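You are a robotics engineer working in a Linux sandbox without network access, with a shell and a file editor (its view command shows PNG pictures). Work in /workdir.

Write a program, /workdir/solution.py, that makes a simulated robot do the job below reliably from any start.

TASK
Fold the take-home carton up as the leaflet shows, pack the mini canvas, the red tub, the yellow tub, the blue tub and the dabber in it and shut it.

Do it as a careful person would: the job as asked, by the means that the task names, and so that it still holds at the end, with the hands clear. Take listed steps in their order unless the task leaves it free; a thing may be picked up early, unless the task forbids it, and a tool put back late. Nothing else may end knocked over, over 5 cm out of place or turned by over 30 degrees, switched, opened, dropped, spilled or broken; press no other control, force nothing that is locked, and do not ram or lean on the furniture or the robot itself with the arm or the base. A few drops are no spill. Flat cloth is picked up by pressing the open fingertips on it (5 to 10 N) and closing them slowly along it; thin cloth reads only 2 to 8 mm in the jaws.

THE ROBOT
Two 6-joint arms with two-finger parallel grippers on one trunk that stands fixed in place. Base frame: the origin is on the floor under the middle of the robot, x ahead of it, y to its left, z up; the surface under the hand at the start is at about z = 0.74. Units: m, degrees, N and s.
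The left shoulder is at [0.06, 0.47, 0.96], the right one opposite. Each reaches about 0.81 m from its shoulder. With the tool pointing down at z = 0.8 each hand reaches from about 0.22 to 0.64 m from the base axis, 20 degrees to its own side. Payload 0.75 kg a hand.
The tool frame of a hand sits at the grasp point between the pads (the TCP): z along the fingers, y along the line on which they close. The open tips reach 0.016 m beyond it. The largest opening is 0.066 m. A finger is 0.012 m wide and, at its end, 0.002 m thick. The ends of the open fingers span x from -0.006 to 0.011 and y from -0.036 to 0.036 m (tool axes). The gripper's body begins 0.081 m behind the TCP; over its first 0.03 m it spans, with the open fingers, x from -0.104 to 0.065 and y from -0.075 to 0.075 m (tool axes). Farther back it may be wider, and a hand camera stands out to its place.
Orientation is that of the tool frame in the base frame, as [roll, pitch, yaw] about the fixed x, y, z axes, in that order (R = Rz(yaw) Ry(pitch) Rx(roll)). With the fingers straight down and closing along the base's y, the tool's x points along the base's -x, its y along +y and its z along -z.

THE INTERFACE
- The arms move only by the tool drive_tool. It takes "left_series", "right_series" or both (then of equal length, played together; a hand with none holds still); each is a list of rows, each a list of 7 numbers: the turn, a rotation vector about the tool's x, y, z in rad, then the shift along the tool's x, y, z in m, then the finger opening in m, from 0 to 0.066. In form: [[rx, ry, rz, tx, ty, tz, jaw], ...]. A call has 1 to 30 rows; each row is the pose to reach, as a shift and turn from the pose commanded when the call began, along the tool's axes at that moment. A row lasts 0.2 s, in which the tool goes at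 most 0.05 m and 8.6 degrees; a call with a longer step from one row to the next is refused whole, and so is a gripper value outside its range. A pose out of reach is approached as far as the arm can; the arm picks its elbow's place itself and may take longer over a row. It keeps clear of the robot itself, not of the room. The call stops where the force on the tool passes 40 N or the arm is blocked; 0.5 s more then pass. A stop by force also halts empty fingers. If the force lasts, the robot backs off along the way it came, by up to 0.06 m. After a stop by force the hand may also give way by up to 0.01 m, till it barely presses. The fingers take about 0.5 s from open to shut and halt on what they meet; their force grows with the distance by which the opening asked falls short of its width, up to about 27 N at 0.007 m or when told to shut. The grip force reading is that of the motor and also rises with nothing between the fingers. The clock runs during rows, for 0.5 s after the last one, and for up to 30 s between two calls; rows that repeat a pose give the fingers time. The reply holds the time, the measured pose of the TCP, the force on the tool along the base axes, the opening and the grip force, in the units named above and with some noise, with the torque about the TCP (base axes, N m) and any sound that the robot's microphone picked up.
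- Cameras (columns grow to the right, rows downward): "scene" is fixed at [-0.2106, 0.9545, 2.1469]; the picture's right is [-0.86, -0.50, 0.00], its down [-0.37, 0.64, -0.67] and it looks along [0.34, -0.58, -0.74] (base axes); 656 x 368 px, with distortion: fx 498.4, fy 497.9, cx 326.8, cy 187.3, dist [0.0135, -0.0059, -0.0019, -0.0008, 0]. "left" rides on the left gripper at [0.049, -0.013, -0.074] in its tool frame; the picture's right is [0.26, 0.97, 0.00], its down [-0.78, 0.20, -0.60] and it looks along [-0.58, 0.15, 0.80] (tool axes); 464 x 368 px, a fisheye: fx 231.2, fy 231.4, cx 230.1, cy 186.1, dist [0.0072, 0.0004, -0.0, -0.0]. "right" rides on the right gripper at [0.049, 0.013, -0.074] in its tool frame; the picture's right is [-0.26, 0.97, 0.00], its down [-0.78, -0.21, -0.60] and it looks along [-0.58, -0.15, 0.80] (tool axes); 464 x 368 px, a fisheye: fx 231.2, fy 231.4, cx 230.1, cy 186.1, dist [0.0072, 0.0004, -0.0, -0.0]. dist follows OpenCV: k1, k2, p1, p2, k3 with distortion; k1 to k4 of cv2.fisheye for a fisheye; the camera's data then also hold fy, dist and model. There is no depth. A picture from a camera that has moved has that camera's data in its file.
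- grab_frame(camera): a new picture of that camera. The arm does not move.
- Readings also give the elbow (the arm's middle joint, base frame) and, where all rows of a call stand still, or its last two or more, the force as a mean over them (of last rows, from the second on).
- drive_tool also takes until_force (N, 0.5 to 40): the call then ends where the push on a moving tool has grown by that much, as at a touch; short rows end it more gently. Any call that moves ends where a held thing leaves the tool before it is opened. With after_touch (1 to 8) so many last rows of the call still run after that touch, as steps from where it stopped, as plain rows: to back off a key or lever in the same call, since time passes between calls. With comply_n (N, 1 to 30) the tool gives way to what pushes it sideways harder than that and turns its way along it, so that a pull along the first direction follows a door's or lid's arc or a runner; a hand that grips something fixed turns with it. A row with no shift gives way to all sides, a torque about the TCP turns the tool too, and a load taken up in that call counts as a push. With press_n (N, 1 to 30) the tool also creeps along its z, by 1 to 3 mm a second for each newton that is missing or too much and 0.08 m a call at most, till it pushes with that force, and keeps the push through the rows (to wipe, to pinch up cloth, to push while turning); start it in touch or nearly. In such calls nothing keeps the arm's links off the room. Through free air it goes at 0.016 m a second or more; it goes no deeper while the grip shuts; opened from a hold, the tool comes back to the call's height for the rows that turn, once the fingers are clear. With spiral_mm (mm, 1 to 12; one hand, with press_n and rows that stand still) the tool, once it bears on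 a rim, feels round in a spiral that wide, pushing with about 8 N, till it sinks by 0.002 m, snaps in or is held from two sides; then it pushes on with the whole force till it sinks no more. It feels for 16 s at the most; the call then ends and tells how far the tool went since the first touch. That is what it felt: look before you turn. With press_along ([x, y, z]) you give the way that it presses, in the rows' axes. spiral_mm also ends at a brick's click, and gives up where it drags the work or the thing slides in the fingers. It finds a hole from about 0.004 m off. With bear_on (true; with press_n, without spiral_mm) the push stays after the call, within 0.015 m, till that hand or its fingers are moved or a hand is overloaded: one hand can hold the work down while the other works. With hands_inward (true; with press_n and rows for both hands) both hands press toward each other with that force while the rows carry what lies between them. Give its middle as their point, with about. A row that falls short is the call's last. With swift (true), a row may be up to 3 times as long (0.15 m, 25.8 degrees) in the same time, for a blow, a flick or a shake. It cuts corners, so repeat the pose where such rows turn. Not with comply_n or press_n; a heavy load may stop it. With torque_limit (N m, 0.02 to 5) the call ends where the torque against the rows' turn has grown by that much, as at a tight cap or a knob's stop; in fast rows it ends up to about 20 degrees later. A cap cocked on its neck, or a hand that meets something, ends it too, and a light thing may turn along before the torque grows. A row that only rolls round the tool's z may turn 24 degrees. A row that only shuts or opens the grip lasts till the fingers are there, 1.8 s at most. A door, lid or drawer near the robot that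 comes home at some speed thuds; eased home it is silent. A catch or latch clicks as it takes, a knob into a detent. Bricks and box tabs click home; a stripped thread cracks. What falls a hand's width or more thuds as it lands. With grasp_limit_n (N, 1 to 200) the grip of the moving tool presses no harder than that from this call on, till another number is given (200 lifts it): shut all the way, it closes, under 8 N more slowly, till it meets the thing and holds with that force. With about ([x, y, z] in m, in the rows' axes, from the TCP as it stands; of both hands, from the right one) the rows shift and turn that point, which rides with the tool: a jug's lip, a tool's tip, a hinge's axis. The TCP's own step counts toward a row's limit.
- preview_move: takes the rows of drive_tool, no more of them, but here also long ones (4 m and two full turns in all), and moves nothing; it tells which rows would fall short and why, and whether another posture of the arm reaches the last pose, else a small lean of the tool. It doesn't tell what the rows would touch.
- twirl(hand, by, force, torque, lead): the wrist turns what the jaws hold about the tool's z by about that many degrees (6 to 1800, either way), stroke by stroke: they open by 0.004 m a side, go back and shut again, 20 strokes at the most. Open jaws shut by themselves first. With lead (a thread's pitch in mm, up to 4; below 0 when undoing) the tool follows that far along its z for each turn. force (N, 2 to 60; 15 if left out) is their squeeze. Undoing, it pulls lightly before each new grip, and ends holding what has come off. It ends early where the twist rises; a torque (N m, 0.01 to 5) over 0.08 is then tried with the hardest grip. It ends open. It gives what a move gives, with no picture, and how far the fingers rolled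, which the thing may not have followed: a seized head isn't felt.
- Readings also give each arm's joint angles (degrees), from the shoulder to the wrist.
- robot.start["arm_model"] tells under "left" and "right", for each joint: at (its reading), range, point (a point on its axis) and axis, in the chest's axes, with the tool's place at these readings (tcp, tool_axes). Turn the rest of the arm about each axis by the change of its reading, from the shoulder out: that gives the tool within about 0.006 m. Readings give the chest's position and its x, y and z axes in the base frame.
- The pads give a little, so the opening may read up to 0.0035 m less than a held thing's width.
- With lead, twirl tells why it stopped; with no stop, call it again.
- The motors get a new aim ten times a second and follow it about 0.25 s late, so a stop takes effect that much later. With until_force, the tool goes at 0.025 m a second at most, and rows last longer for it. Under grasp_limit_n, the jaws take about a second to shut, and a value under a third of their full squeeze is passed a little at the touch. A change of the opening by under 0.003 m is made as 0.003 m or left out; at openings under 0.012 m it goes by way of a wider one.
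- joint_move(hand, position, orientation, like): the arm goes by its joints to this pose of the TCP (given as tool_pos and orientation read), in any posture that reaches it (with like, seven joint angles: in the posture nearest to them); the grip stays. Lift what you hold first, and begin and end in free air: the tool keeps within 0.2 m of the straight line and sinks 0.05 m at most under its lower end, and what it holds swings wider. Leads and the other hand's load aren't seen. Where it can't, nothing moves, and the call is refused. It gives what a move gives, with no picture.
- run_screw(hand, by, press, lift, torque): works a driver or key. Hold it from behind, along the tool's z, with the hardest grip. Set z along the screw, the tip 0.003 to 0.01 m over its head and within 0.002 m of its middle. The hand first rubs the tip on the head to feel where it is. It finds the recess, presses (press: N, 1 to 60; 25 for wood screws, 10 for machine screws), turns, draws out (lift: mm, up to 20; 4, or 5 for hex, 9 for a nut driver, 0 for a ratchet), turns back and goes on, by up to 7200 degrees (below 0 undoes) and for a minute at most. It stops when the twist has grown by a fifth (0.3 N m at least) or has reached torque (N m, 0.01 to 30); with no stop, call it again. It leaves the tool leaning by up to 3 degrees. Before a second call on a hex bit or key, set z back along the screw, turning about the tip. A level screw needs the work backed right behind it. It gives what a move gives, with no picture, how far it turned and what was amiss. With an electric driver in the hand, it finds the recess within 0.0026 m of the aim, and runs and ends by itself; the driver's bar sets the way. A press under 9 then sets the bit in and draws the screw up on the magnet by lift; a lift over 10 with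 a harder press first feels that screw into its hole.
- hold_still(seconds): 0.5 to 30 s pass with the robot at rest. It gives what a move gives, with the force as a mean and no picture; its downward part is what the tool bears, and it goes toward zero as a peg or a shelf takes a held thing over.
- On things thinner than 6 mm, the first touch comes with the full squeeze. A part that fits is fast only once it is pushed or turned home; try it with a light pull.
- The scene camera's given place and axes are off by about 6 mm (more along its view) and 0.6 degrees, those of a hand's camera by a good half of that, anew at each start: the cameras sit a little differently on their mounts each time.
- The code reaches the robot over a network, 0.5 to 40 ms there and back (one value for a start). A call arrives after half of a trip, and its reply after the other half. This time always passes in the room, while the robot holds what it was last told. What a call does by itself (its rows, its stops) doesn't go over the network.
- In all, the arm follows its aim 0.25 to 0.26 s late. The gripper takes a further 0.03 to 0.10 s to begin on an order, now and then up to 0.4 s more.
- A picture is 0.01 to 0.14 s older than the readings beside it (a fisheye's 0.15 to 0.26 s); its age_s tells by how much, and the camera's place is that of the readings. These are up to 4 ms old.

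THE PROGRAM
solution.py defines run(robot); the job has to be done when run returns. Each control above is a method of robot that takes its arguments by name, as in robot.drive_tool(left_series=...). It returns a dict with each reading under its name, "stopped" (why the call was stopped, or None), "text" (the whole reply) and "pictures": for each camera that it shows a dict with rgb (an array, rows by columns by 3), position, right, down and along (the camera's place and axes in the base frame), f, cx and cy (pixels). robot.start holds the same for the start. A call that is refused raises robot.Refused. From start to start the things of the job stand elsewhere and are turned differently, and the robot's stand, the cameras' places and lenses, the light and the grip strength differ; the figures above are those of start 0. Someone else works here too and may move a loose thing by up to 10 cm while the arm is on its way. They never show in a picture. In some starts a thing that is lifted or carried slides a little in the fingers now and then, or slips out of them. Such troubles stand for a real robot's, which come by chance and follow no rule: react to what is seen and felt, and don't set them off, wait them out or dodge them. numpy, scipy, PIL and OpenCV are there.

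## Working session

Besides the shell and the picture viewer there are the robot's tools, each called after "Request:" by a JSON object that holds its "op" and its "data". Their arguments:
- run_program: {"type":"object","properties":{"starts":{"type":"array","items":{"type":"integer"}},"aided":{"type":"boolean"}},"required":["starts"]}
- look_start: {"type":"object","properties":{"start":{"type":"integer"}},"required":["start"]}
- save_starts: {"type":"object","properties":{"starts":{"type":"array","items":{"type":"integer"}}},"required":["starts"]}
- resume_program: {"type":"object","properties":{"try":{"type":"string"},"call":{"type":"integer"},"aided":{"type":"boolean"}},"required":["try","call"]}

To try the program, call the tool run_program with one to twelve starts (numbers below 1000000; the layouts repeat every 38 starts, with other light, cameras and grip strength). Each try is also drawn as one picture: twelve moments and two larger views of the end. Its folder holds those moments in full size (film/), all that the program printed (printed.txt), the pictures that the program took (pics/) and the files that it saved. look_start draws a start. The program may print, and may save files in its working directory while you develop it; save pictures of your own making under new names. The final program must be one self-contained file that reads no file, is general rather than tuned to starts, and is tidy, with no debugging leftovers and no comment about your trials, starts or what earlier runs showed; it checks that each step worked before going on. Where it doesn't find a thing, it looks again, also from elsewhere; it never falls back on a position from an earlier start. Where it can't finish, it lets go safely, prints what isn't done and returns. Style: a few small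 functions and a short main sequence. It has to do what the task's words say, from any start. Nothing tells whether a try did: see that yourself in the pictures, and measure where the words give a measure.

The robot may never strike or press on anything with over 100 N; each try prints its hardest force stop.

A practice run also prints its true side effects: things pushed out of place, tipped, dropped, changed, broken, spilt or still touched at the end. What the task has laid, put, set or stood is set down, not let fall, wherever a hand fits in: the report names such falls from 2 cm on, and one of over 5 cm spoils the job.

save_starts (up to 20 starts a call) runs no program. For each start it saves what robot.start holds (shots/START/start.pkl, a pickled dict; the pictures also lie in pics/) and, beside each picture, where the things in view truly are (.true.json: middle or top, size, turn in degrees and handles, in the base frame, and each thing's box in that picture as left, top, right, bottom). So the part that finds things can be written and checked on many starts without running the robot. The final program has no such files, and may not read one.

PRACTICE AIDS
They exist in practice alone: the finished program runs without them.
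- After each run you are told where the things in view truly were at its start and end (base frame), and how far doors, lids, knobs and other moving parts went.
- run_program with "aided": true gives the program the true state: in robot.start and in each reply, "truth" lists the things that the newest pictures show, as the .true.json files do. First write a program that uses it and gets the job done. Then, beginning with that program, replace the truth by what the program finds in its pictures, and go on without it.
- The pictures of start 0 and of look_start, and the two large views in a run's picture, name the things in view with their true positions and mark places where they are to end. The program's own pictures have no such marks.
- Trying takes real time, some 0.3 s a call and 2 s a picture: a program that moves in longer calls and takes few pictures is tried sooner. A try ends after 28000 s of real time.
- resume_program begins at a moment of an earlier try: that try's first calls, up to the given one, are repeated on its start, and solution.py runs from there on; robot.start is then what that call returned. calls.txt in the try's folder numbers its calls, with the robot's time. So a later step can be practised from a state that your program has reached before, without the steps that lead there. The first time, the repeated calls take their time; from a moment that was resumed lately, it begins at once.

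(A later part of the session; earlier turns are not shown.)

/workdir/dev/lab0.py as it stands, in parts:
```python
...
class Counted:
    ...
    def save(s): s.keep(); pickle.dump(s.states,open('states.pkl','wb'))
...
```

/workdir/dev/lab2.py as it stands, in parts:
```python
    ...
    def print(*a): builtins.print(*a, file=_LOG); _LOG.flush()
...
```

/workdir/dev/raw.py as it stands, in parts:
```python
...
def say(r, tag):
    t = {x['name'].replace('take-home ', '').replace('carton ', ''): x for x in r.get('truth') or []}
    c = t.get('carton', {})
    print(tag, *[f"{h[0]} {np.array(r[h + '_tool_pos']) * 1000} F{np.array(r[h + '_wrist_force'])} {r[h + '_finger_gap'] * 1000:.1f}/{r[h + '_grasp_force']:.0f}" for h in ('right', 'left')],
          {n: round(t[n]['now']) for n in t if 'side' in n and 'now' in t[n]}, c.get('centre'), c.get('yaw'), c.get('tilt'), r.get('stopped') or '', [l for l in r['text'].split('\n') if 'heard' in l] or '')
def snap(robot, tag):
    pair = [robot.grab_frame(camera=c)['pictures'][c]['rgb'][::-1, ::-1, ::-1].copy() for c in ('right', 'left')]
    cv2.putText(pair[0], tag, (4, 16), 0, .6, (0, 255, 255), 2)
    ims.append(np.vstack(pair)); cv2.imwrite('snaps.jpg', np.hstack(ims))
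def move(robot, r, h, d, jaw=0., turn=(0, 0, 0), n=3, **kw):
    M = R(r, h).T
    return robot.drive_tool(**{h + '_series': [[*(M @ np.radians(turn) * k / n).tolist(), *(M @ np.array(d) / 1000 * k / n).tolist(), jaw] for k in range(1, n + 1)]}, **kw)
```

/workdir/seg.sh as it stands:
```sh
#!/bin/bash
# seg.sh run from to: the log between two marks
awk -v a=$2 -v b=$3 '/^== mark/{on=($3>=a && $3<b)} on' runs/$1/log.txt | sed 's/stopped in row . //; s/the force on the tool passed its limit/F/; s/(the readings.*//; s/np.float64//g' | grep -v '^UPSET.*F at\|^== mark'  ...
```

```bash
cd /workdir; W=200 ./seg.sh 050_start43 0 40; awk '/DONE 3/{on=1} on' runs/050_start43/log.txt | cut -c1-230; echo; awk '/DONE 3/{on=1} on' runs/050_start42/log.txt | cut -c1-230; cat src/10_pack.py
```

```text
 here -43.8; (0,0,0) 1.6 (-1,0,0) 2.8 (-1,0,-1) 4.6
MOVE slide [ 0.38 -0.11] -5
 stances front r along 95 lean 0 tilt -12 side -1 score 12.7; back l along -104 lean 0 tilt 0 side 1 score 14.4;
 see 9 rl 0.94 0.89x101 0.94x277 
 see 18 lr 0.24 0.24x196 0.23x135 mm+87
UPSET 18 the carton does not look as expected
 see 25 lr 0.94 0.95x147 0.94x370 
  -> 25 t=26 [ 0.468 -0.113] -1
 here -39.6; (0,0,0) 1.9 (-1,0,0) 4.6
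MOVE slide [ 0.38 -0.11] 5
 stances front r along 95 lean 15 tilt 0 side -1 score 13.3; back l along -104 lean 15 tilt 0 side 1 score 12.4;
 see 28 rl 0.94 0.85x78 0.94x246 
 see 37 lr 0.91 0.89x194 0.91x304 
  -> 37 t=42 [ 0.382 -0.112] 5
ACT sideR lift 4.5
 stances sideR r along -15 lean 0 tilt -7 side 1 score 7.4; sideR l along -15 lean -30 tilt 30 side 1 score 9.0;
 see 40 rl 0.87 0.85x150 0.87x317 
 see 46 r 0.89 0.89x136 
 see 49 r 0.88 0.88x118 
 #53 edge /13 | r [107 -10  5] e[-2 5 1] F[11 -1 6] gap 64.8/9 | hold 34 | | [0.386, -0.119, 0.741] 4.0 0
   !! 54 stopped in row 12 (left hand): F at 40 N ; 
 see 61 lr 0.91 0.93x155 0.91x406 
  -> 61 t=67 [ 0.384 -0.117] 4
DONE 3 903
== mark 733 lid
ACT lid shut 12.0
 stances front r along 0 lean 0 tilt 0 side -1 score 12.0; back l along 0 lean 0 tilt 0 side 1 score 14.5;
 see 736 rl 0.77 0.72x222 0.77x441 top+7 inner-7 mm+8
 #740 swing | l [-4 186 191] e[-4 -1 3] F[-1 -0 -4] gap 0.0/24 | hold 6 | lid=2 | [0.406, -0.081, 0.741] -12.0 0
 #741 swing | l [-1 105 72] e[-1 -1 -2] F[-7 5 3] gap 0.0/24 | hold 4 | back=78 | [0.407, -0.081, 0.741] -12.0 0
 #742 swing | l [6 76 86] e[6 12 -7] F[0 5 -3] gap 0.0/24 | hold 5 | front=90 back=91 lid=21 bearR=96 | [0.407, -0.082, 0.741] -12.0 0
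 #743 swing | l [-3 72 58] e[-2 -4 -2] F[-7 6 5] gap 64.8/0 | hold 6 | lid=58 | [0.403, -0.082, 0.741] -9.0 0
 #744 swing | l [-4 71 52] e[-3 -1 -2] F[-7 5 5] gap 64.8/1 | hold 4 | | [0.403, -0.081, 0.741] -9.0 0
 see 747 lr 0.69 0.64x51 0.69x222 top+6
== mark 747 ajar
 #749 first | r [ 3 -105 109] e[3 1 1] F[-0 -1 4] gap 0.0/26 | hold 2 | lid=67 | [0.405, -0.083, 0.741] -10.0 0
 #750 tuck | r [1 -78 78] e[1 6 3] F[-5 -7 3] gap 0.0/26 | l [2 80 50] e[1 1 -1] F[-1 1 2] gap 64.4/0 | back=88 lid=74 flap=87 | [0.407, -0.074, 0.741] -10.0 0
 #751 tuck | r [-4 -72 68] e[-4 5 1] F[-6 -9 4] gap 0.0/26 | l [-5 69 48] e[-5 -3 -1] F[-7 12 7] gap 64.8/1 | lid=76 flap=118 | [0.4, -0.083, 0.741] -10.0 0
 #752 tuck | r [-4 -82 42] e[-4 1 -3] F[1 -1 6] gap 0.0/26 | l [-4 64 41] e[-4 -7 -0] F[-8 11 9] gap 64.8/2 | flap=110 bearL=90 bearR=90 | [0.4, -0.089, 0.741] -10.0 0
 #753 tuck | r [-4 -83 42] e[-4 2 -3] F[3 6 0] gap 0.0/26 | l [-4 64 40] e[-4 -7 5] F[2 -1 16] gap 65.8/5 | | [0.4, -0.089, 0.741] -10.0 0
 #754 in | r [-52 -147 120] e[-2 -4 3] F[5 4 -3] gap 65.8/0 | hold 6 | lid=91 wingR=96 | [0.404, -0.083, 0.741] -11.0 0
 see 756 lr 0.75 0.66x64 0.75x261 top+6 back+4 bearL+10 bearR+8 mm+10
 #757 off | l [2 123 81] e[3 7 3] F[10 -5 -5] gap 64.4/0 | flap=88 | [0.404, -0.083, 0.741] -11.0 0
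 see 760 lr 0.82 0.88x110 0.82x293 top+8 inner-6 back+7 lid-5 flap-32 bearL+11 bearR+8 mm+11
WRONG 760 {'flap': -32}
  -> 760 t=932 [ 0.406 -0.072] -10 top=90(83) inner=90(96) back=94(87) lid=86(91) flap=56(88) bearL=100(89) bearR=98(89)
DONE 4 932
FINISHED
== mark 760 end

DONE 3 822
== mark 672 lid
ACT lid shut 13.5
 stances front r along 0 lean 0 tilt 0 side -1 score 13.5; back l along 0 lean 0 tilt 0 side 1 score 14.4;
 see 675 rl 0.83 0.77x189 0.83x423 top+7 inner-7 flap+5
 #680 swing | l [2 193 187] e[2 5 -1] F[-7 5 -1] gap 0.0/25 | hold 5 | lid=2 | [0.436, -0.083, 0.741] 8.0 0
 #681 swing | l [-1 104 76] e[-1 -3 2] F[-5 8 4] gap 0.0/25 | hold 5 | back=82 lid=5 | [0.436, -0.083, 0.741] 8.0 0
 #682 swing | l [4 72 86] e[4 7 -6] F[-6 11 4] gap 0.0/25 | hold 5 | back=91 lid=25 bearR=95 | [0.437, -0.085, 0.742] 8.0 0
 #683 swing | l [-1 75 59] e[-1 -2 -1] F[-5 8 5] gap 63.8/0 | hold 2 | lid=50 | [0.435, -0.086, 0.741] 9.0 0
 #684 swing | l [-1 72 53] e[-1 -1 -1] F[-6 8 5] gap 63.8/1 | hold 2 | lid=60 | [0.435, -0.086, 0.741] 9.0 0
 see 687 lr 0.66 0.58x50 0.66x179 top+7 flap+5
== mark 687 ajar
 #689 first | r [1 -97 128] e[1 -1 0] F[-8 -3 0] gap 0.0/26 | hold 1 | | [0.435, -0.085, 0.741] 8.0 0
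 #690 tuck | r [0 -70 100] e[0 10 4] F[-8 -5 3] gap 0.0/26 | l [5 77 54] e[-0 -1 -1] F[-1 1 -0] gap 63.5/0 | lid=62 flap=113 | [0.434, -0.084, 0.741] 8.0 0
 #691 tuck | r [-1 -70 70] e[-1 8 3] F[1 -6 5] gap 0.0/26 | l [3 71 48] e[3 -0 4] F[-7 18 9] gap 63.8/2 | lid=71 flap=121 | [0.432, -0.085, 0.741] 8.0 0
 #692 tuck | r [-3 -80 41] e[-2 3 -4] F[3 -4 4] gap 0.0/25 | l [3 68 38] e[3 -4 3] F[-3 12 12] gap 64.9/4 | back=86 lid=83 flap=111 bearR=89 | [0.432, -0.089, 0.741] 7.0 0
 #693 tuck | r [-3 -80 41] e[-3 5 -3] F[3 3 1] gap 0.0/26 | l [2 69 38] e[1 -3 3] F[4 -3 10] gap 65.2/6 | bearL=89 | [0.432, -0.089, 0.741] 7.0 0
 #694 in | r [-52 -148 118] e[-2 -5 2] F[7 2 -4] gap 66.0/0 | hold 4 | lid=89 flap=90 | [0.429, -0.088, 0.741] 8.0 0
 see 696 lr 0.78 0.80x54 0.78x218 top+6 bearL+6 bearR+7 mm+7
 #697 home | l [0 75 28] e[0 4 -4] F[3 -3 14] gap 64.8/4 | lid=94 | [0.429, -0.088, 0.741] 8.0 0
 #699 off | l [-4 117 80] e[-4 1 -0] F[6 -9 -3] gap 63.6/0 | flap=85 | [0.427, -0.086, 0.741] 8.0 0
 see 702 lr 0.85 0.75x105 0.85x289 top+7 inner-6 back+4 lid-7 flap+5 bearL-6
  -> 702 t=857 [ 0.432 -0.082] 9 top=90(83) inner=90(96) back=91(88) lid=88(94) flap=90(85) bearL=84(90) wingL=81(nan) bearR=91(90) wingR=90(nan)
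DONE 4 857
FINISHED
== mark 702 end
# ---------------------------------------------------------------- Packing

# Each thing's place in the carton (x, y, turn), and its width between the jaws, which close along its y.
PLACES = {'mini canvas': (-35, -39, 0, 50), 'red tub': (1, 19, 90, 36), 'yellow tub': (-42, 57, 90, 36),
          'blue tub': (43, 57, 90, 36), 'dabber': (48, -28, 90, 17)}
STATIONS = [(0.32, 0.40, 0.98), (0.28, 0.2, 1.02), (0.42, 0.32, 0.97), (0.36, 0.12, 1.04)]
CONVINCING = 0.28
Load = collections.namedtuple('Load', 'name lean taken_at')


def views_from(rig, station):
    x, y, z = station
    rig.travel({hand: pose(downward(Y), [x, 0, z] + y * OUTWARD[hand]) for hand in HANDS})
    return rig.views(HANDS)


def in_carton(rig, T):
    return abs(apply(inv(rig.belief.carton()), T[:3, 3])[:2]).max() < 0.078


def packed(rig, name):
    return name in rig.things and in_carton(rig, rig.things[name])


def sighted(rig, name, view, near, reach, size):
    """How well a thing shows near a place, and its pose on whatever it lies on."""
    view.eye = rig.belief.eye(view)
    score, T = find([view], SHAPES[name], near, reach, [0] if 'tub' in name else range(0, 360, 6), size)
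    on_board = rig.off_boards(np.array([[*T[:2, 3], 0]])) < 5
    T[2, 3] = TABLE_Z + (CARD if in_carton(rig, T) else 0.006 * on_board)
    print(f' sighted {name} {score:.2f}', T[:3, 3].round(4), round(yaw_of(T)), rig.really(name, view)) #dev
    return score, T


def search(rig, name):
    """Looks for all missing things, from one station after another and more and more widely, till this one is found."""
    yield GOOD
    for station in STATIONS * 2:
        views = views_from(rig, station)
        rig.adopt(views, [rig.belief])
        areas = [(view, [0.48, 0, 0.746] + side * OUTWARD[view.hand]) for view in views for side in (0.41, 0.1)[:1 + (station[1] < 0.35)]]
        for thing in [thing for thing in PLACES if thing not in rig.things]:
            score, T = max((sighted(rig, thing, view, near, 0.26, 0.0025) for view, near in areas), key=lambda found: found[0])
            if score > CONVINCING:
                rig.things[thing] = T
        if name in rig.things:
            return
    raise GaveUp(f'the {name} is nowhere to be seen')


def follow(rig, name, hand, reach, size):
    """Looks for a thing where it was last seen, and forgets that place if it has gone."""
    score, T = sighted(rig, name, rig.views([hand])[0], rig.things.pop(name)[:3, 3], reach, size)
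    if score > CONVINCING:
        rig.things[name] = T
    return name in rig.things


def grasp_at(rig, hand, name, T, lean, turns=(0, 180), clear_of=()):
    """The best of the tool's poses round a thing that lies at T, after its score."""
    R, panels, options = rot(Y, lean) @ downward(Y), rig.belief.frames(), []
    for turn in turns:
        G = T @ pose(rot(Z, turn), STILL) @ pose(R, (0.0145 if 'tub' in name else 0.0115) * Z - R @ [0.003, 0, 0.007])
        apart = min((1000 * norm((fingertips(G, OPEN) - thing[:3, 3])[:, :2]).min() - 28 for thing in clear_of), default=99)
        score = min(ease(hand, [(G,), (raised(G, 65),)]), rig.room(hand, G, panels) / 2, apart / 2)
        options.append((score - abs(solve(hand, G)[5] - rig.arm[hand].q[5]) / 60, G))
    return max(options, key=lambda option: option[0])


def taking(rig, hand, name, lean):
    others = [T for thing, T in rig.things.items() if thing != name]
    return grasp_at(rig, hand, name, rig.things[name], lean, range(0, 360, 20 if 'tub' in name else 180), others)


def nook(rig, name):
    """A thing's place in the carton, moved off the things that have come to lie near it, and further once it has been blocked."""
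    def extent(thing, T): return apply(T, np.vstack([part for _, part in SHAPES[thing]])) @ ways.T

    (x, y, turn, _), ways = PLACES[name], np.array([[cosd(a), sind(a), 0] for a in range(0, 360, 15)])
    T = pose(rot(Z, turn), [x / 1000, y / 1000, CARD])
    for thing in [thing for thing in PLACES if thing != name and packed(rig, thing)]:
        apart = extent(name, T).min(0) - extent(thing, inv(rig.belief.carton()) @ rig.things[thing]).max(0)
        T = shifted(T, ways[apart.argmax()] * np.clip(0.6 * (0.018 + 0.014 * rig.tried['blocked'] - apart.max()), 0, 0.016))
    return rig.belief.carton() @ pose(T[:3, :3], np.clip(T[:3, 3], [-0.046, -0.039, 0], [0.05, 0.063, CARD]))


def putting(rig, hand, name, lean):
    return grasp_at(rig, hand, name, nook(rig, name), lean)


def check_grip(arm):
    if not 0.011 < arm.gap < PLACES[arm.load.name][3] / 1000 + 0.005:
        arm.load = None
        raise Upset('nothing is in the jaws')


def pick(rig, name):
    """Homes in on a thing by the hand's camera and lifts it, leaning as the hand will have to in the carton."""
    options = [(putting(rig, hand, name, lean)[0] - abs(lean) / 10, hand, lean) for hand in HANDS for lean in (0, -15, 15, -27, 27)]
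    score, hand, lean = max((min(score, taking(rig, hand, name, lean)[0] + 4), hand, lean) for score, hand, lean in options)
    yield score
    arm, jaw = rig.arm[hand], min(OPEN, PLACES[name][3] / 1000 + 0.024)
    print(f' pick {name} {hand} lean {lean} take {taking(rig, hand, name, lean)[0]:.1f} put {putting(rig, hand, name, lean)[0]:.1f}') #dev
    for height, reach, size, leeway in ((120, 0.13, 0.002, 0.04), (45, 0.04, 0.001, 0.02)):
        was = rig.things[name]
        rig.travel({hand: rig.above(taking(rig, hand, name, lean)[1], height)})
        if not follow(rig, name, hand, reach, size) or norm((rig.things[name] - was)[:3, 3]) > leeway:
            return
    G = raised(taking(rig, hand, name, lean)[1], -1.5 * min(3, rig.tried['missed']))
    rig.enter({hand: (raised(G, 24), jaw, STILL)})
    rig.drive({hand: [(G, jaw, STILL)]}, 0.012)
    rig.state('low', hand) #dev
    if arm.force[2] > 6:  # fingertips that bear on the board would drag it along as they shut
        G = raised(G, 3)
        rig.drive({hand: [(G, jaw, STILL)]})
    rig.tried['missed'] += 1
    del rig.things[name]
    arm.load = Load(name, lean, G)
    rig.drive({hand: [(G, 0, STILL)] * 2}, grasp_limit_n=14)
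    rig.state('grip', hand) #dev
    check_grip(arm)
    rig.drive({hand: [(raised(G, mm), 0, STILL) for mm in (8, 50)]})
    check_grip(arm)


def set_down(rig, hand, G):
    """Lowers what a hand holds till it stands, lets go of it and lifts the hand."""
    arm = rig.arm[hand]
    rig.enter({hand: (raised(G, 26), 0, STILL)})
    rig.drive({hand: [(raised(G, 4), 0, STILL), (raised(G, -1), 0, -1.5 * Z)]}, 0.012)
    rig.state('down', hand) #dev
    check_grip(arm)
    if (rig.tool(hand) - G)[2, 3] > 0.0085 and in_carton(rig, G) and rig.tried['blocked'] < 2:
        rig.tried['blocked'] += 1
        raise Upset(f'the {arm.load.name} has landed on something')
    jaw, arm.load = arm.gap + 0.012, None
    rig.drive({hand: [(raised(G, -1), jaw, -1.5 * Z)] * 2})
    rig.drive({hand: [(raised(G, 10), jaw, STILL), (raised(G, 55), jaw, STILL), (raised(G, 75), OPEN, STILL)]})


def place(rig, hand):
    arm = rig.arm[hand]
    name, lean, _ = arm.load
    yield GOOD
    rig.travel({hand: rig.above(putting(rig, hand, name, lean)[1], 65)})
    check_grip(arm)
    rig.check(other(hand), hand)
    G = putting(rig, hand, name, lean)[1]
    set_down(rig, hand, G)
    rig.things[name] = on_table(*apply(G, TIP)[:2], 0)
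    follow(rig, name, hand, 0.04, 0.0015)


def pack(rig, name):
    """The next action toward having a thing in the carton."""
    for hand, arm in rig.arm.items():
        if arm.load:
            return place(rig, hand)
    return pick(rig, name) if name in rig.things else search(rig, name)
```

```bash
cd /workdir; python3 - <<'E'
from PIL import Image
import glob
fs=sorted(glob.glob('runs/050_start43/pics/*.png'))
print([f.split('/')[-1] for f in fs[8:16]], [f.split('/')[-1] for f in fs[-6:]])
ims=[Image.open(f).convert('RGB').resize((464,368)) for f in fs[9:11]+fs[-4:]]
W,H=ims[0].size
S=Image.new('RGB',(3*W,2*H))
for i,m in enumerate(ims): S.paste(m,((i%3)*W,(i//3)*H))
S.save('scratch/a.png')
E
```

```text
['010_left.png', '019_left.png', '020_right.png', '027_left.png', '028_right.png', '031_right.png', '032_left.png', '041_left.png'] ['802_right.png', '810_left.png', '811_right.png', '814_left.png', '815_right.png', '817_scene.png']
```

View /workdir/scratch/a.png

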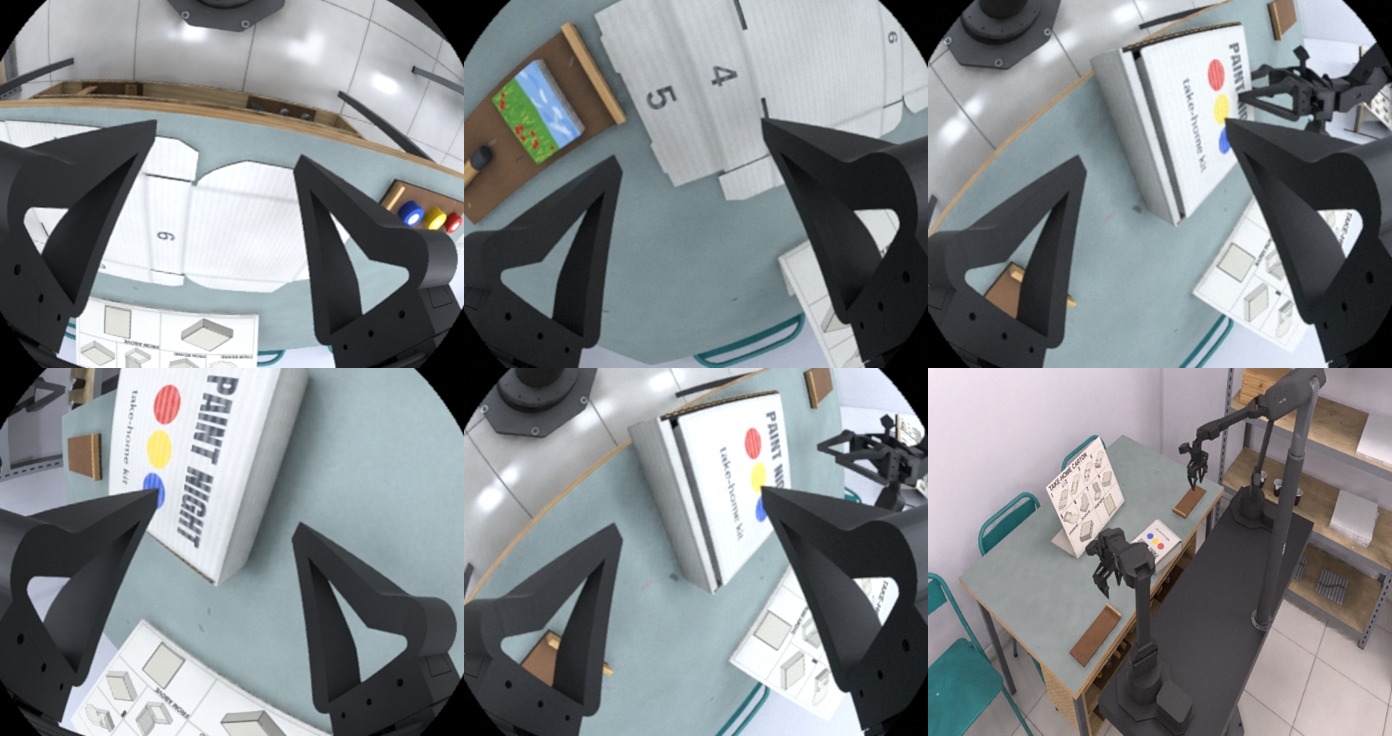

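```bash
cd /workdir; cat dev/raw.py; ls dev; cat src/01_geo.py; cat src/02_kin.py | sed -n 1,64p
```

```text
import numpy as np, cv2
from scipy.spatial.transform import Rotation
np.set_printoptions(suppress=True, precision=1, linewidth=200)
ims = []
def R(r, h): return Rotation.from_euler('xyz', r[h + '_orientation'], degrees=True).as_matrix()
def say(r, tag):
    t = {x['name'].replace('take-home ', '').replace('carton ', ''): x for x in r.get('truth') or []}
    c = t.get('carton', {})
    print(tag, *[f"{h[0]} {np.array(r[h + '_tool_pos']) * 1000} F{np.array(r[h + '_wrist_force'])} {r[h + '_finger_gap'] * 1000:.1f}/{r[h + '_grasp_force']:.0f}" for h in ('right', 'left')],
          {n: round(t[n]['now']) for n in t if 'side' in n and 'now' in t[n]}, c.get('centre'), c.get('yaw'), c.get('tilt'), r.get('stopped') or '', [l for l in r['text'].split('\n') if 'heard' in l] or '')
def snap(robot, tag):
    pair = [robot.grab_frame(camera=c)['pictures'][c]['rgb'][::-1, ::-1, ::-1].copy() for c in ('right', 'left')]
    cv2.putText(pair[0], tag, (4, 16), 0, .6, (0, 255, 255), 2)
    ims.append(np.vstack(pair)); cv2.imwrite('snaps.jpg', np.hstack(ims))
def move(robot, r, h, d, jaw=0., turn=(0, 0, 0), n=3, **kw):
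    M = R(r, h).T
    return robot.drive_tool(**{h + '_series': [[*(M @ np.radians(turn) * k / n).tolist(), *(M @ np.array(d) / 1000 * k / n).tolist(), jaw] for k in range(1, n + 1)]}, **kw)
act1.py
act10.py
act11.py
act2.py
act3.py
act4.py
act5.py
act6.py
act7.py
act8.py
act9.py
cam0.py
core0.py
e1.py
e2.py
e3.py
e4.py
e5.py
e6.py
e7.py
e8.py
e9.py
el.py
eye1.py
f1.py
f2.py
f3.py
f4.py
f5.py
f6.py
f7.py
f8.py
g1.py
g2.py
g3.py
g4.py
g5.py
g6.py
geo1.py
h1.py
h2.py
i0.py
i1.py
i2.py
i3.py
j1.py
k1.py
k2.py
kin0.py
lab0.py
lab1.py
lab2.py
m1.py
model0.py
p1.py
p2.py
p3.py
p4.py
probe.py
raw.py
rig1.py
rig2.py
t_ear.py
t_look.py
t_score.py
t_seat.py
t_shut.py
t_start.py
track0.py
track1.py
view0.py
which.py
"""Folds the take-home carton, packs the art things in it and shuts it.

The hand cameras keep track of the carton's place, its crease angles and the arms' own errors. Each fold is made by one
hand while the other holds the carton down, and is looked at afterwards and repeated if need be. Folded card springs
back, so every flap is taken well past the angle at which it is to stay.

Poses are 4 x 4 matrices in metres; angles are in degrees; places on the carton are in millimetres.
"""
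import collections
import itertools
import re
import time

import cv2
import numpy as np
from scipy.spatial import ConvexHull
from scipy.spatial.transform import Rotation

HANDS = ('left', 'right')
X, Y, Z = np.eye(3)
OUTWARD = {'left': Y, 'right': -Y}
STILL = np.zeros(3)
TABLE_Z = 0.74


class Upset(Exception):
    """A move did not go as planned."""


class GaveUp(Exception):
    """The job can't be finished."""


# ---------------------------------------------------------------- Geometry

def sind(angle): return np.sin(np.radians(angle))
def cosd(angle): return np.cos(np.radians(angle))
def way(angle): return np.exp(1j * np.radians(angle))
def norm(v): return np.linalg.norm(v, axis=-1)
def unit(v): return np.asarray(v, float) / (np.linalg.norm(v) + 1e-12)
def rot(axis, angle): return cv2.Rodrigues(unit(axis) * np.radians(angle))[0]
def inv(T): return pose(T[:3, :3].T, -T[:3, :3].T @ T[:3, 3])
def apply(T, points): return np.asarray(points) @ T[:3, :3].T + T[:3, 3]
def yaw_of(T): return np.degrees(np.arctan2(T[1, 0], T[0, 0]))
def on_table(x, y, yaw): return pose(rot(Z, yaw), [x, y, TABLE_Z])
def shifted(T, shift): return pose(T[:3, :3], T[:3, 3] + shift)
def raised(T, mm): return shifted(T, Z * mm / 1000)
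def turn_between(A, B): return Rotation.from_matrix(B[:3, :3] @ A[:3, :3].T).as_rotvec()
def turned(T, turn, shift): return pose(cv2.Rodrigues(turn)[0] @ T[:3, :3], T[:3, 3] + shift)
def between(A, B, t): return turned(A, turn_between(A, B) * t, (B - A)[:3, 3] * t)
def steps(start, end, size): return np.linspace(start, end, int(abs(end - start) / size) + 2)
def other(hand): return HANDS[hand == 'left']


def pose(R, place):
    T = np.eye(4)
    T[:3, :3], T[:3, 3] = R, place
    return T


def about(point, axis, angle):
    turn = rot(axis, angle)
    return pose(turn, point - turn @ point)


def downward(closing):
    """The tool's axes with the fingers straight down, closing along a level direction."""
    return np.column_stack([np.cross(Z, closing), closing, -Z])


# ---------------------------------------------------------------- The arms' build

SHOULDER = {'left': np.array([0.06, 0.47, 0.96]), 'right': np.array([0.06, -0.47, 0.96])}
UPPER, KINK, FORE, HAND = np.hypot(0.3, 0.06), np.degrees(np.arctan(0.2)), 0.3, 0.1997
TOOL = np.array([[0, 0, 1], [0, 1, 0], [-1, 0, 0.]])
SENSE = {'left': np.array([-1, 1, 1, -1, 1, -1]), 'right': np.ones(6)}
JOINT_RANGE = np.array([[-174, -103, 22, -174, -104, -174], [174, 69, 177, 174, 125, 174]])
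OPEN = 0.066
TIP = np.array([0.0037, 0, 0.016])
FINGER = np.array([(-1.2, 0, 16), (8.6, 0, 16), (8.6, 2.2, 16), (21, 18, -28), (28, 27, -50), (19, 28, -52), (16, 26, -76),
                   (19, 8, -89), (-27, 0, -60)]) / 1000
BULK = np.array([(0, y, -92, 23) for y in (-56, -28, 0, 28, 56)]
                + [(-76, 0, -120, 33), (-35, 0, -120, 33), (42, -10, -88, 24), (42, 10, -88, 24), (0, 0, -160, 36), (0, 0, -200, 40)]) / 1000


def chain(hand, q):
    """The tool's pose at these joint angles, and each joint's point and axis."""
    waist, shoulder = rot(Z, q[0]), SHOULDER[hand]
    elbow = shoulder + waist @ rot(Y, q[1] + KINK) @ Z * UPPER
    fore = waist @ rot(Y, q[1] + q[2] - 90)
    wrist, rolled = elbow + fore[:, 0] * FORE, fore @ rot(X, q[3])
    last = rolled @ rot(Y, q[4]) @ rot(X, q[5])
    return (pose(last @ TOOL, wrist + last[:, 0] * HAND), np.array([shoulder, shoulder, elbow, wrist, wrist, wrist]),
            np.array([Z, waist[:, 1], waist[:, 1], fore[:, 0], rolled[:, 1], last[:, 0]]))


def to_wrist(hand, T):
    return T[:3, 3] - HAND * T[:3, 2] - SHOULDER[hand]


def solve(hand, T):
    """The joint angles that bring the tool to a pose, or as near as the stretched arm gets."""
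    d = to_wrist(hand, T)
    waist = np.degrees(np.arctan2(d[1], d[0]))
    bend = np.degrees(np.arccos(np.clip((d @ d - UPPER ** 2 - FORE ** 2) / (2 * UPPER * FORE), -1, 0.987)))
    lean = np.degrees(np.arctan2(np.hypot(d[0], d[1]), d[2])) - np.angle(UPPER + FORE * way(bend), deg=True)
    M = (rot(Z, waist) @ rot(Y, lean + bend - 90)).T @ T[:3, :3] @ TOOL.T
    wrist = np.degrees([np.arctan2(M[1, 0], -M[2, 0]), np.arccos(np.clip(M[0, 0], -1, 1)), np.arctan2(M[0, 1], M[0, 2])])
    return np.array([waist, lean - KINK, bend + KINK, *wrist])


def jacobian(hand, q):
    """The tool's turn and shift for each joint's turn, and for a plain shift."""
    T, points, axes = chain(hand, q)
    return np.block([[axes.T, np.zeros((3, 3))], [np.cross(axes, T[:3, 3] - points).T, np.eye(3)]])


def fingertips(T, gap):
    return apply(T, [TIP - Y * gap / 2, TIP + Y * gap / 2])


def balls(hand, T):
    """Centres and radii of spheres that cover a gripper's body and its forearm."""
    elbow, wrist = chain(hand, solve(hand, T))[1][2:4]
    return np.vstack([apply(T, BULK[:, :3]), np.linspace(elbow, wrist, 6)[:-1]]), np.r_[BULK[:, 3], [0.04] * 5]


def comfort(hand, poses):
    """How many degrees the arm has left to its nearest limit on its way through these poses."""
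    q = np.unwrap([solve(hand, T) for T in poses], period=360, axis=0).T
    beyond = np.clip(norm([to_wrist(hand, T) for T in poses]) - 0.604, 0, None)
    return np.min([70 - q[1], (q[2] - 25) / 2 - 300 * beyond, (176 - q[2]) / 2, q[4] - 12, 126 - q[4], *(175 - abs(q[[3, 5]])) / 2])
```

```bash
cd /workdir; cat dev/raw.py > solution.py; cat >> solution.py <<'E'
def run(robot):
    r = robot.start; say(r, 'start'); snap(robot, 'exit')
    r = move(robot, r, 'left', (0, 0, 15)); say(r, 'up15'); snap(robot, 'up15')
    for t in ((12, 0, 0), (-24, 0, 0), (12, 0, 0), (0, 12, 0), (0, -24, 0), (0, 12, 0)):
        r = move(robot, r, 'left', (0, 0, 0), turn=t, n=4); say(r, str(t))
    snap(robot, 'rocked')
    r = move(robot, r, 'left', (0, 0, 15)); say(r, 'up15'); snap(robot, 'up30')
E
```

```text
(no output)
```

Request:
{"op": "resume_program", "data": {"try": "050_start51", "call": 14, "aided": true}}

```text
start 51: the program ran to its end; ended at 28 s after 16 calls; force stops 0; side effects: none; picture: runs/051_start51/film.png
truly, at the start (base frame, m): take-home carton middle [0.433, -0.133, 0.741], turned 15.0 degrees; mini canvas middle [0.462, -0.443, 0.754], turned -117.0 degrees; take-home carton inside top [0.433, -0.131, 0.743], turned 15.0 degrees; red tub middle [0.326, 0.466, 0.756], turned -173.0 degrees; yellow tub middle [0.335, 0.395, 0.756], turned -133.0 degrees; blue tub middle [0.344, 0.323, 0.756], turned -93.0 degrees; dabber middle [0.362, -0.386, 0.754], turned -27.0 degrees; take-home carton left side middle [0.321, -0.162, 0.741], turned to 0.0 degrees (shut 90.0, open 0.0); take-home carton left back ear middle [0.29, -0.046, 0.741], turned to 0.0 degrees (shut 90.0, open 0.0); take-home carton back wall middle [0.402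, -0.016, 0.741], turned to -0.0 degrees (shut 90.0, open 0.0); take-home carton lid middle [0.372, 0.096, 0.741], turned to 0.0 degrees (shut 90.0, open 0.0); take-home carton lid flap middle [0.344, 0.203, 0.741], turned to 0.0 degrees (shut 90.0, open 0.0); take-home carton left front ear middle [0.353, -0.281, 0.741], turned to -0.0 degrees (shut 90.0, open 0.0); take-home carton left lid wing middle [0.269, 0.072, 0.741], turned to 0.0 degrees (shut 90.0, open 0.0); take-home carton front wall middle [0.464, -0.249, 0.741], turned to -0.0 degrees (shut 90.0, open 0.0); take-home carton right lid wing middle [0.474, 0.126, 0.741], turned to 0.0 degrees (shut 90.0, open 0.0)
truly, at the end (base frame, m): take-home carton middle [0.38, -0.095, 0.742], turned -3.0 degrees; mini canvas middle [0.462, -0.443, 0.754], turned -117.0 degrees; take-home carton inside top [0.38, -0.093, 0.743], turned -3.0 degrees; red tub middle [0.325, 0.474, 0.756], turned -175.0 degrees; yellow tub middle [0.331, 0.403, 0.756], turned -135.0 degrees; blue tub middle [0.338, 0.331, 0.756], turned -95.0 degrees; dabber middle [0.362, -0.386, 0.754], turned -27.0 degrees; take-home carton left back ear middle [0.271, 0.031, 0.742], turned to 1.0 degrees (shut 90.0, open 0.0); take-home carton right front ear middle [0.489, -0.223, 0.742], turned to 1.2 degrees (shut 90.0, open 0.0); take-home carton left lid wing middle [0.286, 0.149, 0.75], turned to 0.0 degrees (shut 90.0, open 0.0); take-home carton back wall middle [0.386, 0.026, 0.743], turned to 2.0 degrees (shut 90.0, open 0.0); take-home carton inner wall middle [0.371, -0.27, 0.743], turned to 0.1 degrees (shut 90.0, open 0.0); take-home carton wall top middle [0.372, -0.243, 0.742], turned to 0.0 degrees (shut 90.0, open 0.0);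 take-home carton lid middle [0.392, 0.141, 0.75], turned to 2.1 degrees (shut 90.0, open 0.0); take-home carton front wall middle [0.373, -0.216, 0.742], turned to 0.9 degrees (shut 90.0, open 0.0); canvas board middle [0.409, -0.416, 0.749], turned -117.0 degrees
truly, parts that move: take-home carton left side turns from 90 (shut) to 0 (open) degrees: 0 at the start, -0.1 to 0 on the way, -0.1 at the end; take-home carton left back ear turns from 90 (shut) to 0 (open) degrees: 0 at the start, -2.5 to 1 on the way, 1 at the end; take-home carton back wall turns from 90 (shut) to 0 (open) degrees: -0 at the start, -0.9 to 2 on the way, 2 at the end; take-home carton lid turns from 90 (shut) to 0 (open) degrees: 0 at the start, -3.2 to 2.1 on the way, 2.1 at the end; take-home carton lid flap turns from 90 (shut) to 0 (open) degrees: 0 at the start, 0 to 0 on the way, 0 at the end; take-home carton left front ear turns from 90 (shut) to 0 (open) degrees: -0 at the start, -0 to -0 on the way, -0 at the end; take-home carton left lid wing turns from 90 (shut) to 0 (open) degrees: 0 at the start, 0 to 0 on the way, 0 at the end; take-home carton front wall turns from 90 (shut) to 0 (open) degrees: -0 at the start, -0 to 0.9 on the way, 0.9 at the end
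start r [ 485.1 -278.4  779.8] F[ 5.1  3.5 -5.3] 0.0/26 l [298.1  52.3 775.5] F[ 6.1 -7.1 -4.7] 0.0/26 {'left side': 0} [0.381, -0.098, 0.752] -4.0 3  
up15 r [ 484.8 -278.7  779.9] F[ 4.4  2.9 -5.1] 0.0/26 l [297.1  53.5 790.5] F[ 4.5 -6.3 -4.2] 0.0/26 {'left side': 0} [0.379, -0.097, 0.761] -4.0 7  
(12, 0, 0) r [ 484.9 -278.7  780.1] F[ 3.5  2.1 -3.8] 0.0/26 l [297.3  52.3 802.2] F[-4.8  9.1  2.2] 0.0/25 {} [0.38, -0.095, 0.742] -3.0 0  
(-24, 0, 0) r [ 484.9 -278.8  780.3] F[ 3.8  2.3 -4.1] 0.0/25 l [296.1  51.6 793.2] F[ 4.  -8.3 -3.7] 0.0/25 {} [0.38, -0.095, 0.742] -3.0 0  
(12, 0, 0) r [ 484.9 -279.   780.6] F[ 3.7  2.  -4.4] 0.0/26 l [299.   53.6 802.2] F[-4.3  8.1  1.3] 0.0/26 {} [0.38, -0.095, 0.742] -3.0 0  
(0, 12, 0) r [ 484.9 -279.1  780.8] F[ 3.5  2.9 -4.4] 0.0/26 l [295.4  52.2 802. ] F[-6.7  8.5  1.8] 0.0/26 {} [0.38, -0.095, 0.742] -3.0 0  
(0, -24, 0) r [ 485.  -279.1  780.9] F[ 2.7  2.  -4.3] 0.0/26 l [297.8  52.1 793.4] F[ 5.3 -9.  -4. ] 0.0/26 {} [0.38, -0.095, 0.742] -3.0 0  
(0, 12, 0) r [ 485.  -279.1  781.1] F[ 2.8  2.8 -4.2] 0.0/25 l [296.1  52.6 800.5] F[-4.4  7.2  1.7] 0.0/26 {} [0.38, -0.095, 0.742] -3.0 0  
up15 r [ 484.9 -279.2  781.4] F[ 3.1  1.6 -4.1] 0.0/26 l [293.2  56.3 803. ] F[-0.6 -0.8 -5.3] 0.0/26 {} [0.38, -0.095, 0.742] -3.0 0
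```

```bash
cd /workdir; grep -nE '^ACT|^MOVE|^== mark|UPSET|^  ->' runs/050_start40/log.txt | cut -c1-120 | sed -n '/front/,$p' | head -48; W=210 ./seg.sh 050_start40 385 430
```

```text
151:== mark 243 front
152:ACT front lift 11.9
176:  -> 290 t=369 [ 0.413 -0.074] -4 front=49(48)
177:== mark 290 front
178:ACT front crease_lip 2.9
185:  -> 304 t=392 [ 0.409 -0.073] -5 front=16(15) top=56(58)
186:== mark 304 front
187:ACT front roll_front 9.7
191:UPSET 308 stopped in row 5 (left hand): the force on the tool passed its limit at 40 N (the readings are from after 
193:  -> 315 t=406 [ 0.412 -0.073] -5 sideL=77(76) wingL=4(0) sideR=74(nan)
194:== mark 315 front
195:ACT front roll_front 7.7
226:  -> 363 t=465 [ 0.419 -0.071] -5 front=86(90) top=82(70) inner=93(108) sideL=88(88) fearL=91(90) sideR=87(nan) fear
227:== mark 363 front
228:ACT front roll_front 6.0
246:  -> 397 t=504 [ 0.416 -0.068] -4 top=86(70) inner=91(108)
247:== mark 397 front
248:ACT front roll_front 7.3
255:UPSET 409 stopped in row 2 (right hand): the force on the tool passed its limit at 60 N (the readings are from after
258:  -> 416 t=524 [ 0.415 -0.066] -4 front=53(52) top=73(54) inner=38(59) fearL=92(83) fearR=95(83)
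259:== mark 416 front
260:ACT front roll_front 5.2
264:UPSET 420 the holding hand has landed on an edge
267:  -> 427 t=537 [ 0.414 -0.076] -5 top=74(53) inner=36(59) fearL=93(83) fearR=95(83)
268:== mark 427 front
269:ACT front roll_front 6.8
300:  -> 468 t=588 [ 0.415 -0.072] -5 front=95(90) top=87(79) inner=72(100) fearR=91(90)
302:== mark 468 wingR
304:MOVE carry [ 0.37  -0.135] -1
309:  -> 477 t=603 [ 0.377 -0.135] 0 front=90(90) top=92(80) inner=92(100)
310:== mark 477 wingR
311:ACT wingR lift 5.0
329:  -> 514 t=645 [ 0.377 -0.131] 1 wingR=52(50)
330:== mark 514 wingR
331:ACT wingR lay 10.7
341:  -> 532 t=665 [ 0.378 -0.133] 0 wingL=-1(0) wingR=99(96)
342:== mark 532 wingL
343:ACT wingL lift 4.4
361:  -> 570 t=707 [ 0.383 -0.131] 1 wingL=51(51)
362:== mark 570 wingL
363:ACT wingL lay 3.6
373:  -> 590 t=729 [ 0.384 -0.131] 2 wingL=95(95)
374:== mark 590 flap
375:ACT flap lift 5.7
396:  -> 636 t=782 [ 0.382 -0.127] 1 flap=51(48)
397:== mark 636 flap
398:ACT flap lay 8.0
406:  -> 653 t=802 [ 0.382 -0.124] 1 flap=68(68)
ACT front roll_front 7.3
 stances front r along 0 lean 0 tilt 0 side -1 score 13.5; front l along -40 lean 30 tilt 0 side 1 score 7.3;
 see 400 rl 0.75 0.62x113 0.75x293 front-4 top+16 inner-17 fearR+5
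 see 405 r 0.64 0.64x107 front-4 top+17 inner-18 fearR+5 mm+7
 see 405 r 0.62 0.62x107 front-4 top+17 inner-19 fearR+5
 #408 over /15 | r [-2 -79 53] e[-2 4 22] F[-5 -4 34] gap 51.2/4 | hold 24 | front=90 | [0.412, -0.067, 0.741] -4.0 0
   !! 409 (right hand): F at 60 N ; 
 see 416 lr 0.93 0.95x182 0.93x347 top+20 inner-21 fearL+9 wingL+5 fearR+11
WRONG 416 {'inner': -21}
  -> 416 t=524 [ 0.415 -0.066] -4 front=53(52) top=73(54) inner=38(59) fearL=92(83) fearR=95(83)
ACT front roll_front 5.2
 stances front r along 0 lean 0 tilt 0 side -1 score 13.8; front l along -40 lean 42 tilt 0 side -1 score 5.2;
 see 419 rl 0.81 0.75x137 0.81x313 top+21 inner-23 fearL+9 fearR+12
WRONG 419 {'top': 21, 'inner': -23}
UPSET 420 the holding hand has landed on an edge
 see 427 lr 0.92 0.95x176 0.92x343 top+21 inner-23 fearL+10 wingL+5 fearR+12
WRONG 427 {'top': 21, 'inner': -23}
  -> 427 t=537 [ 0.414 -0.076] -5 top=74(53) inner=36(59) fearL=93(83) fearR=95(83)
ACT front roll_front 6.8
 stances front r along 0 lean -18 tilt 0 side -1 score 7.1; front l along 0 lean 15 tilt 15 side 1 score 6.8;
 see 430 rl 0.78 0.73x181 0.78x408 top+21 inner-23 fearL+10 fearR+10
WRONG 430 {'top': 21, 'inner': -23}
 see 432 r 0.71 0.71x168 top+21 inner-23 fearL+10 fearR+10
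WRONG 432 {'top': 21, 'inner': -23}
 #435 over /4 | r [-2 -119  39] e[3 -0 2] F[-3 -2 4] gap 54.8/1 | hold 26 | front=58 top=54 inner=59 sideL=84 | [0.418, -0.076, 0.741] -4.0 0
 #436 over /4 | r [-1 -110  48] e[4 -11  5] F[-13 -16 25] gap 33.2/0 | hold 25 | front=60 top=60 sideL=90 fearL=96 fearR=94 | [0.419, -0.076, 0.741] -4.0 0
 #437 over /4 | r [-0 -101  49] e[5 -9 8] F[-13 -18 29] gap 28.8/0 | hold 26 | front=66 sideL=92 fearL=112 fearR=98 | [0.419, -0.076, 0.741] -4.0 0
 #438 over /4 | r [-4 -97 43] e[1 -7 -5] F[-4 -5 10] gap 32.0/5 | hold 28 | top=58 inner=61 fearL=110 fearR=88 | [0.419, -0.076, 0.741] -4.0 0
 #439 over /4 | r [-3 -95 46] e[2 -7 -1] F[-11 -18 28] gap 31.2/8 | hold 26 | front=72 top=51 inner=68 | [0.419, -0.076, 0.741] -4.0 0
 #440 over /4 | r [-5 -83 39] e[-1 2 -8] F[7 -7 5] gap 30.0/6 | hold 22 | front=91 inner=73 sideL=87 fearL=94 fearR=94 | [0.419, -0.076, 0.741] -4.0 0
 #441 over /5 | r [-10 -84 47] e[-5 2 -4] F[4 -11  2] gap 46.0/4 | hold 22 | inner=64 | [0.419, -0.076, 0.741] -5.0 0
 #442 over /5 | r [-10 -83 45] e[-6 2 -3] F[-1 -9 -5] gap 40.0/2 | hold 21 | | [0.418, -0.076, 0.741] -5.0 0
 #443 over /6 | r [-10 -85 40] e[-5 -1 -4] F[-8 -8 4] gap 27.2/1 | hold 17 | front=89 top=56 inner=71 fearL=91 fearR=91 | [0.418, -0.076, 0.741] -5.0 0
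 #444 over /9 | r [-15 -88  7] e[-10 -5 -18] F[-7 -8 3] gap 30.4/0 | hold 26 | top=69 inner=91 fearR=89 | [0.418, -0.076, 0.741] -5.0 0
 #445 over /9 | r [-5 -85  6] e[-1 -2 1] F[-6 -7 10] gap 29.2/0 | hold 22 | inner=88 | [0.419, -0.076, 0.741] -4.0 0
 #446 over /10 | r [-5 -82  6] e[-0 -0 2] F[-7 -7 10] gap 29.6/0 | hold 23 | inner=85 | [0.419, -0.076, 0.741] -4.0 0
   !! 447 (right hand): the held thing left the tool; 
 #448 pinch /10 | r [-5 -89  6] e[-1 1 2] F[-4 0 -3] gap 15.6/5 | hold 15 | top=73 inner=99 | [0.419, -0.075, 0.742] -4.0 0
 #449 jaw 12.9 /13 | r [-5 -89  6] e[-1 2 2] F[7 9 0] gap 14.0/8 | hold 20 | top=71 inner=103 | [0.418, -0.075, 0.741] -4.0 0
 #451 jaw 9.8 /14 | r [-4 -91  6] e[0 1 2] F[3 5 0] gap 9.6/1 | hold 28 | top=76 inner=104 | [0.419, -0.075, 0.741] -4.0 0
 #452 jaw 6.7 /14 | r [-4 -92  6] e[0 1 2] F[0 3 1] gap 8.4/14 | hold 27 | | [0.419, -0.075, 0.741] -4.0 0
 #453 jaw 8.8 /14 | r [-4 -92  6] e[-0 1 2] F[-4 -1 -2] gap 10.0/2 | hold 27 | top=78 inner=102 | [0.419, -0.075, 0.741] -4.0 0
 #454 jaw 5.6 /14 | r [-4 -92  6] e[0 2 2] F[-0 1 0] gap 8.4/16 | hold 25 | sideL=89 | [0.418, -0.075, 0.741] -4.0 0
 #455 jaw 8.8 /14 | r [-4 -92  6] e[0 1 2] F[-2 -1 -0] gap 10.0/1 | hold 25 | | [0.418, -0.075, 0.741] -4.0 0
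 #456 up /14 | r [-4 -96 89] e[1 -3 0] F[-1 -0 -5] gap 66.0/0 | hold 26 | inner=100 | [0.418, -0.075, 0.741] -4.0 0
 see 457 r 0.77 0.77x145 front+8 top+7 inner-30 sideL-4
WRONG 457 {'inner': -30}
 see 468 lr 0.86 0.92x162 0.86x303 front+6 top+7 inner-28
WRONG 468 {'inner': -28}
  -> 468 t=588 [ 0.415 -0.072] -5 front=95(90) top=87(79) inner=72(100) fearR=91(90)
DONE 0 588
```

```bash
cd /workdir; grep -h -B7 "UPSET.*out of reach" runs/050_start{38,40,53}/log.txt | cut -c1-200
```

```text
 see 458 lr 0.83 0.81x175 0.83x389 mm+7
 see 462 l 0.81 0.81x172 mm+8
 see 465 l 0.73 0.73x123 mm+8
 #469 edge /12 | l [-96 220  5] e[1 -1 3] F[-16  5 16] gap 63.9/7 | hold 23 | | [0.453, -0.119, 0.742] 17.0 0
 #470 up /13 | l [-37 228 24] e[58 8 9] F[1 -1 -5] gap 61.9/0 | hold 28 | | [0.453, -0.118, 0.742] 18.0 0
 see 474 l 0.79 0.79x133 
   !! 478 left hand out of reach: row 3 (row 3: the arm would meet the other arm; short by 0.006 m and 1.0 degrees)
UPSET 478 a pose was out of reach
--
  -> 74 t=93 [ 0.378 -0.096] 8 sideR=79(79) bearR=-4(-0)
== mark 74 sideL
ACT sideL lift 2.1
 stances sideL r along -15 lean 0 tilt -7 side -1 score 2.1; sideL l along 15 lean 30 tilt 0 side 1 score 4.7;
 see 77 rl 0.87 0.76x105 0.87x317 
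 see 81 r 0.78 0.78x104 
   !! 82 right hand out of reach: row 2 (row 2: the arm would meet the robot's body; short by 0.004 m and 0.0 degrees)
UPSET 82 a pose was out of reach
 see 89 lr 0.94 0.95x149 0.94x388 
  -> 89 t=111 [ 0.381 -0.1  ] 8
== mark 89 sideL
ACT sideL lift 3.1
 stances sideL r along -15 lean 0 tilt -7 side 1 score 3.1; sideL l along -15 lean 42 tilt 0 side 1 score 4.1;
 see 92 rl 0.90 0.84x188 0.90x412 
 see 97 r 0.82 0.82x178 
UPSET 98 a pose was out of reach
--
 see 418 l 0.59 0.59x62 wingR-5
 #422 edge /6 | l [-94 222 -2] e[2 2 -3] F[-17  6 11] gap 63.6/6 | hold 28 | | [0.376, -0.12, 0.742] 1.0 0
 #423 up /6 | l [-94 222  5] e[2 2 -8] F[-14  0 -10] gap 64.0/8 | hold 26 | wingL=11 | [0.376, -0.12, 0.742] 1.0 0
 #424 up 27 1.4 10 /6 | l [-91 222 15] e[2 2 -5] F[-15  5 -7] gap 63.6/6 | hold 27 | wingL=26 | [0.377, -0.12, 0.742] 1.0 0
 #425 up 41 2.0 5 /6 | l [-85 222 24] e[2 2 -5] F[-15  5 -2] gap 63.6/7 | hold 27 | wingL=40 | [0.377, -0.12, 0.742] 1.0 0
 #426 up 42 2.4 3 /6 | l [-84 222 26] e[3 2 -3] F[-15  7 -1] gap 63.6/7 | hold 25 | wingL=44 | [0.377, -0.12, 0.742] 1.0 0
   !! 427 left hand out of reach: row 4 (row 4: the arm would meet the robot's body; short by 0.006 m and 0.0 degrees)
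UPSET 427 a pose was out of reach
```

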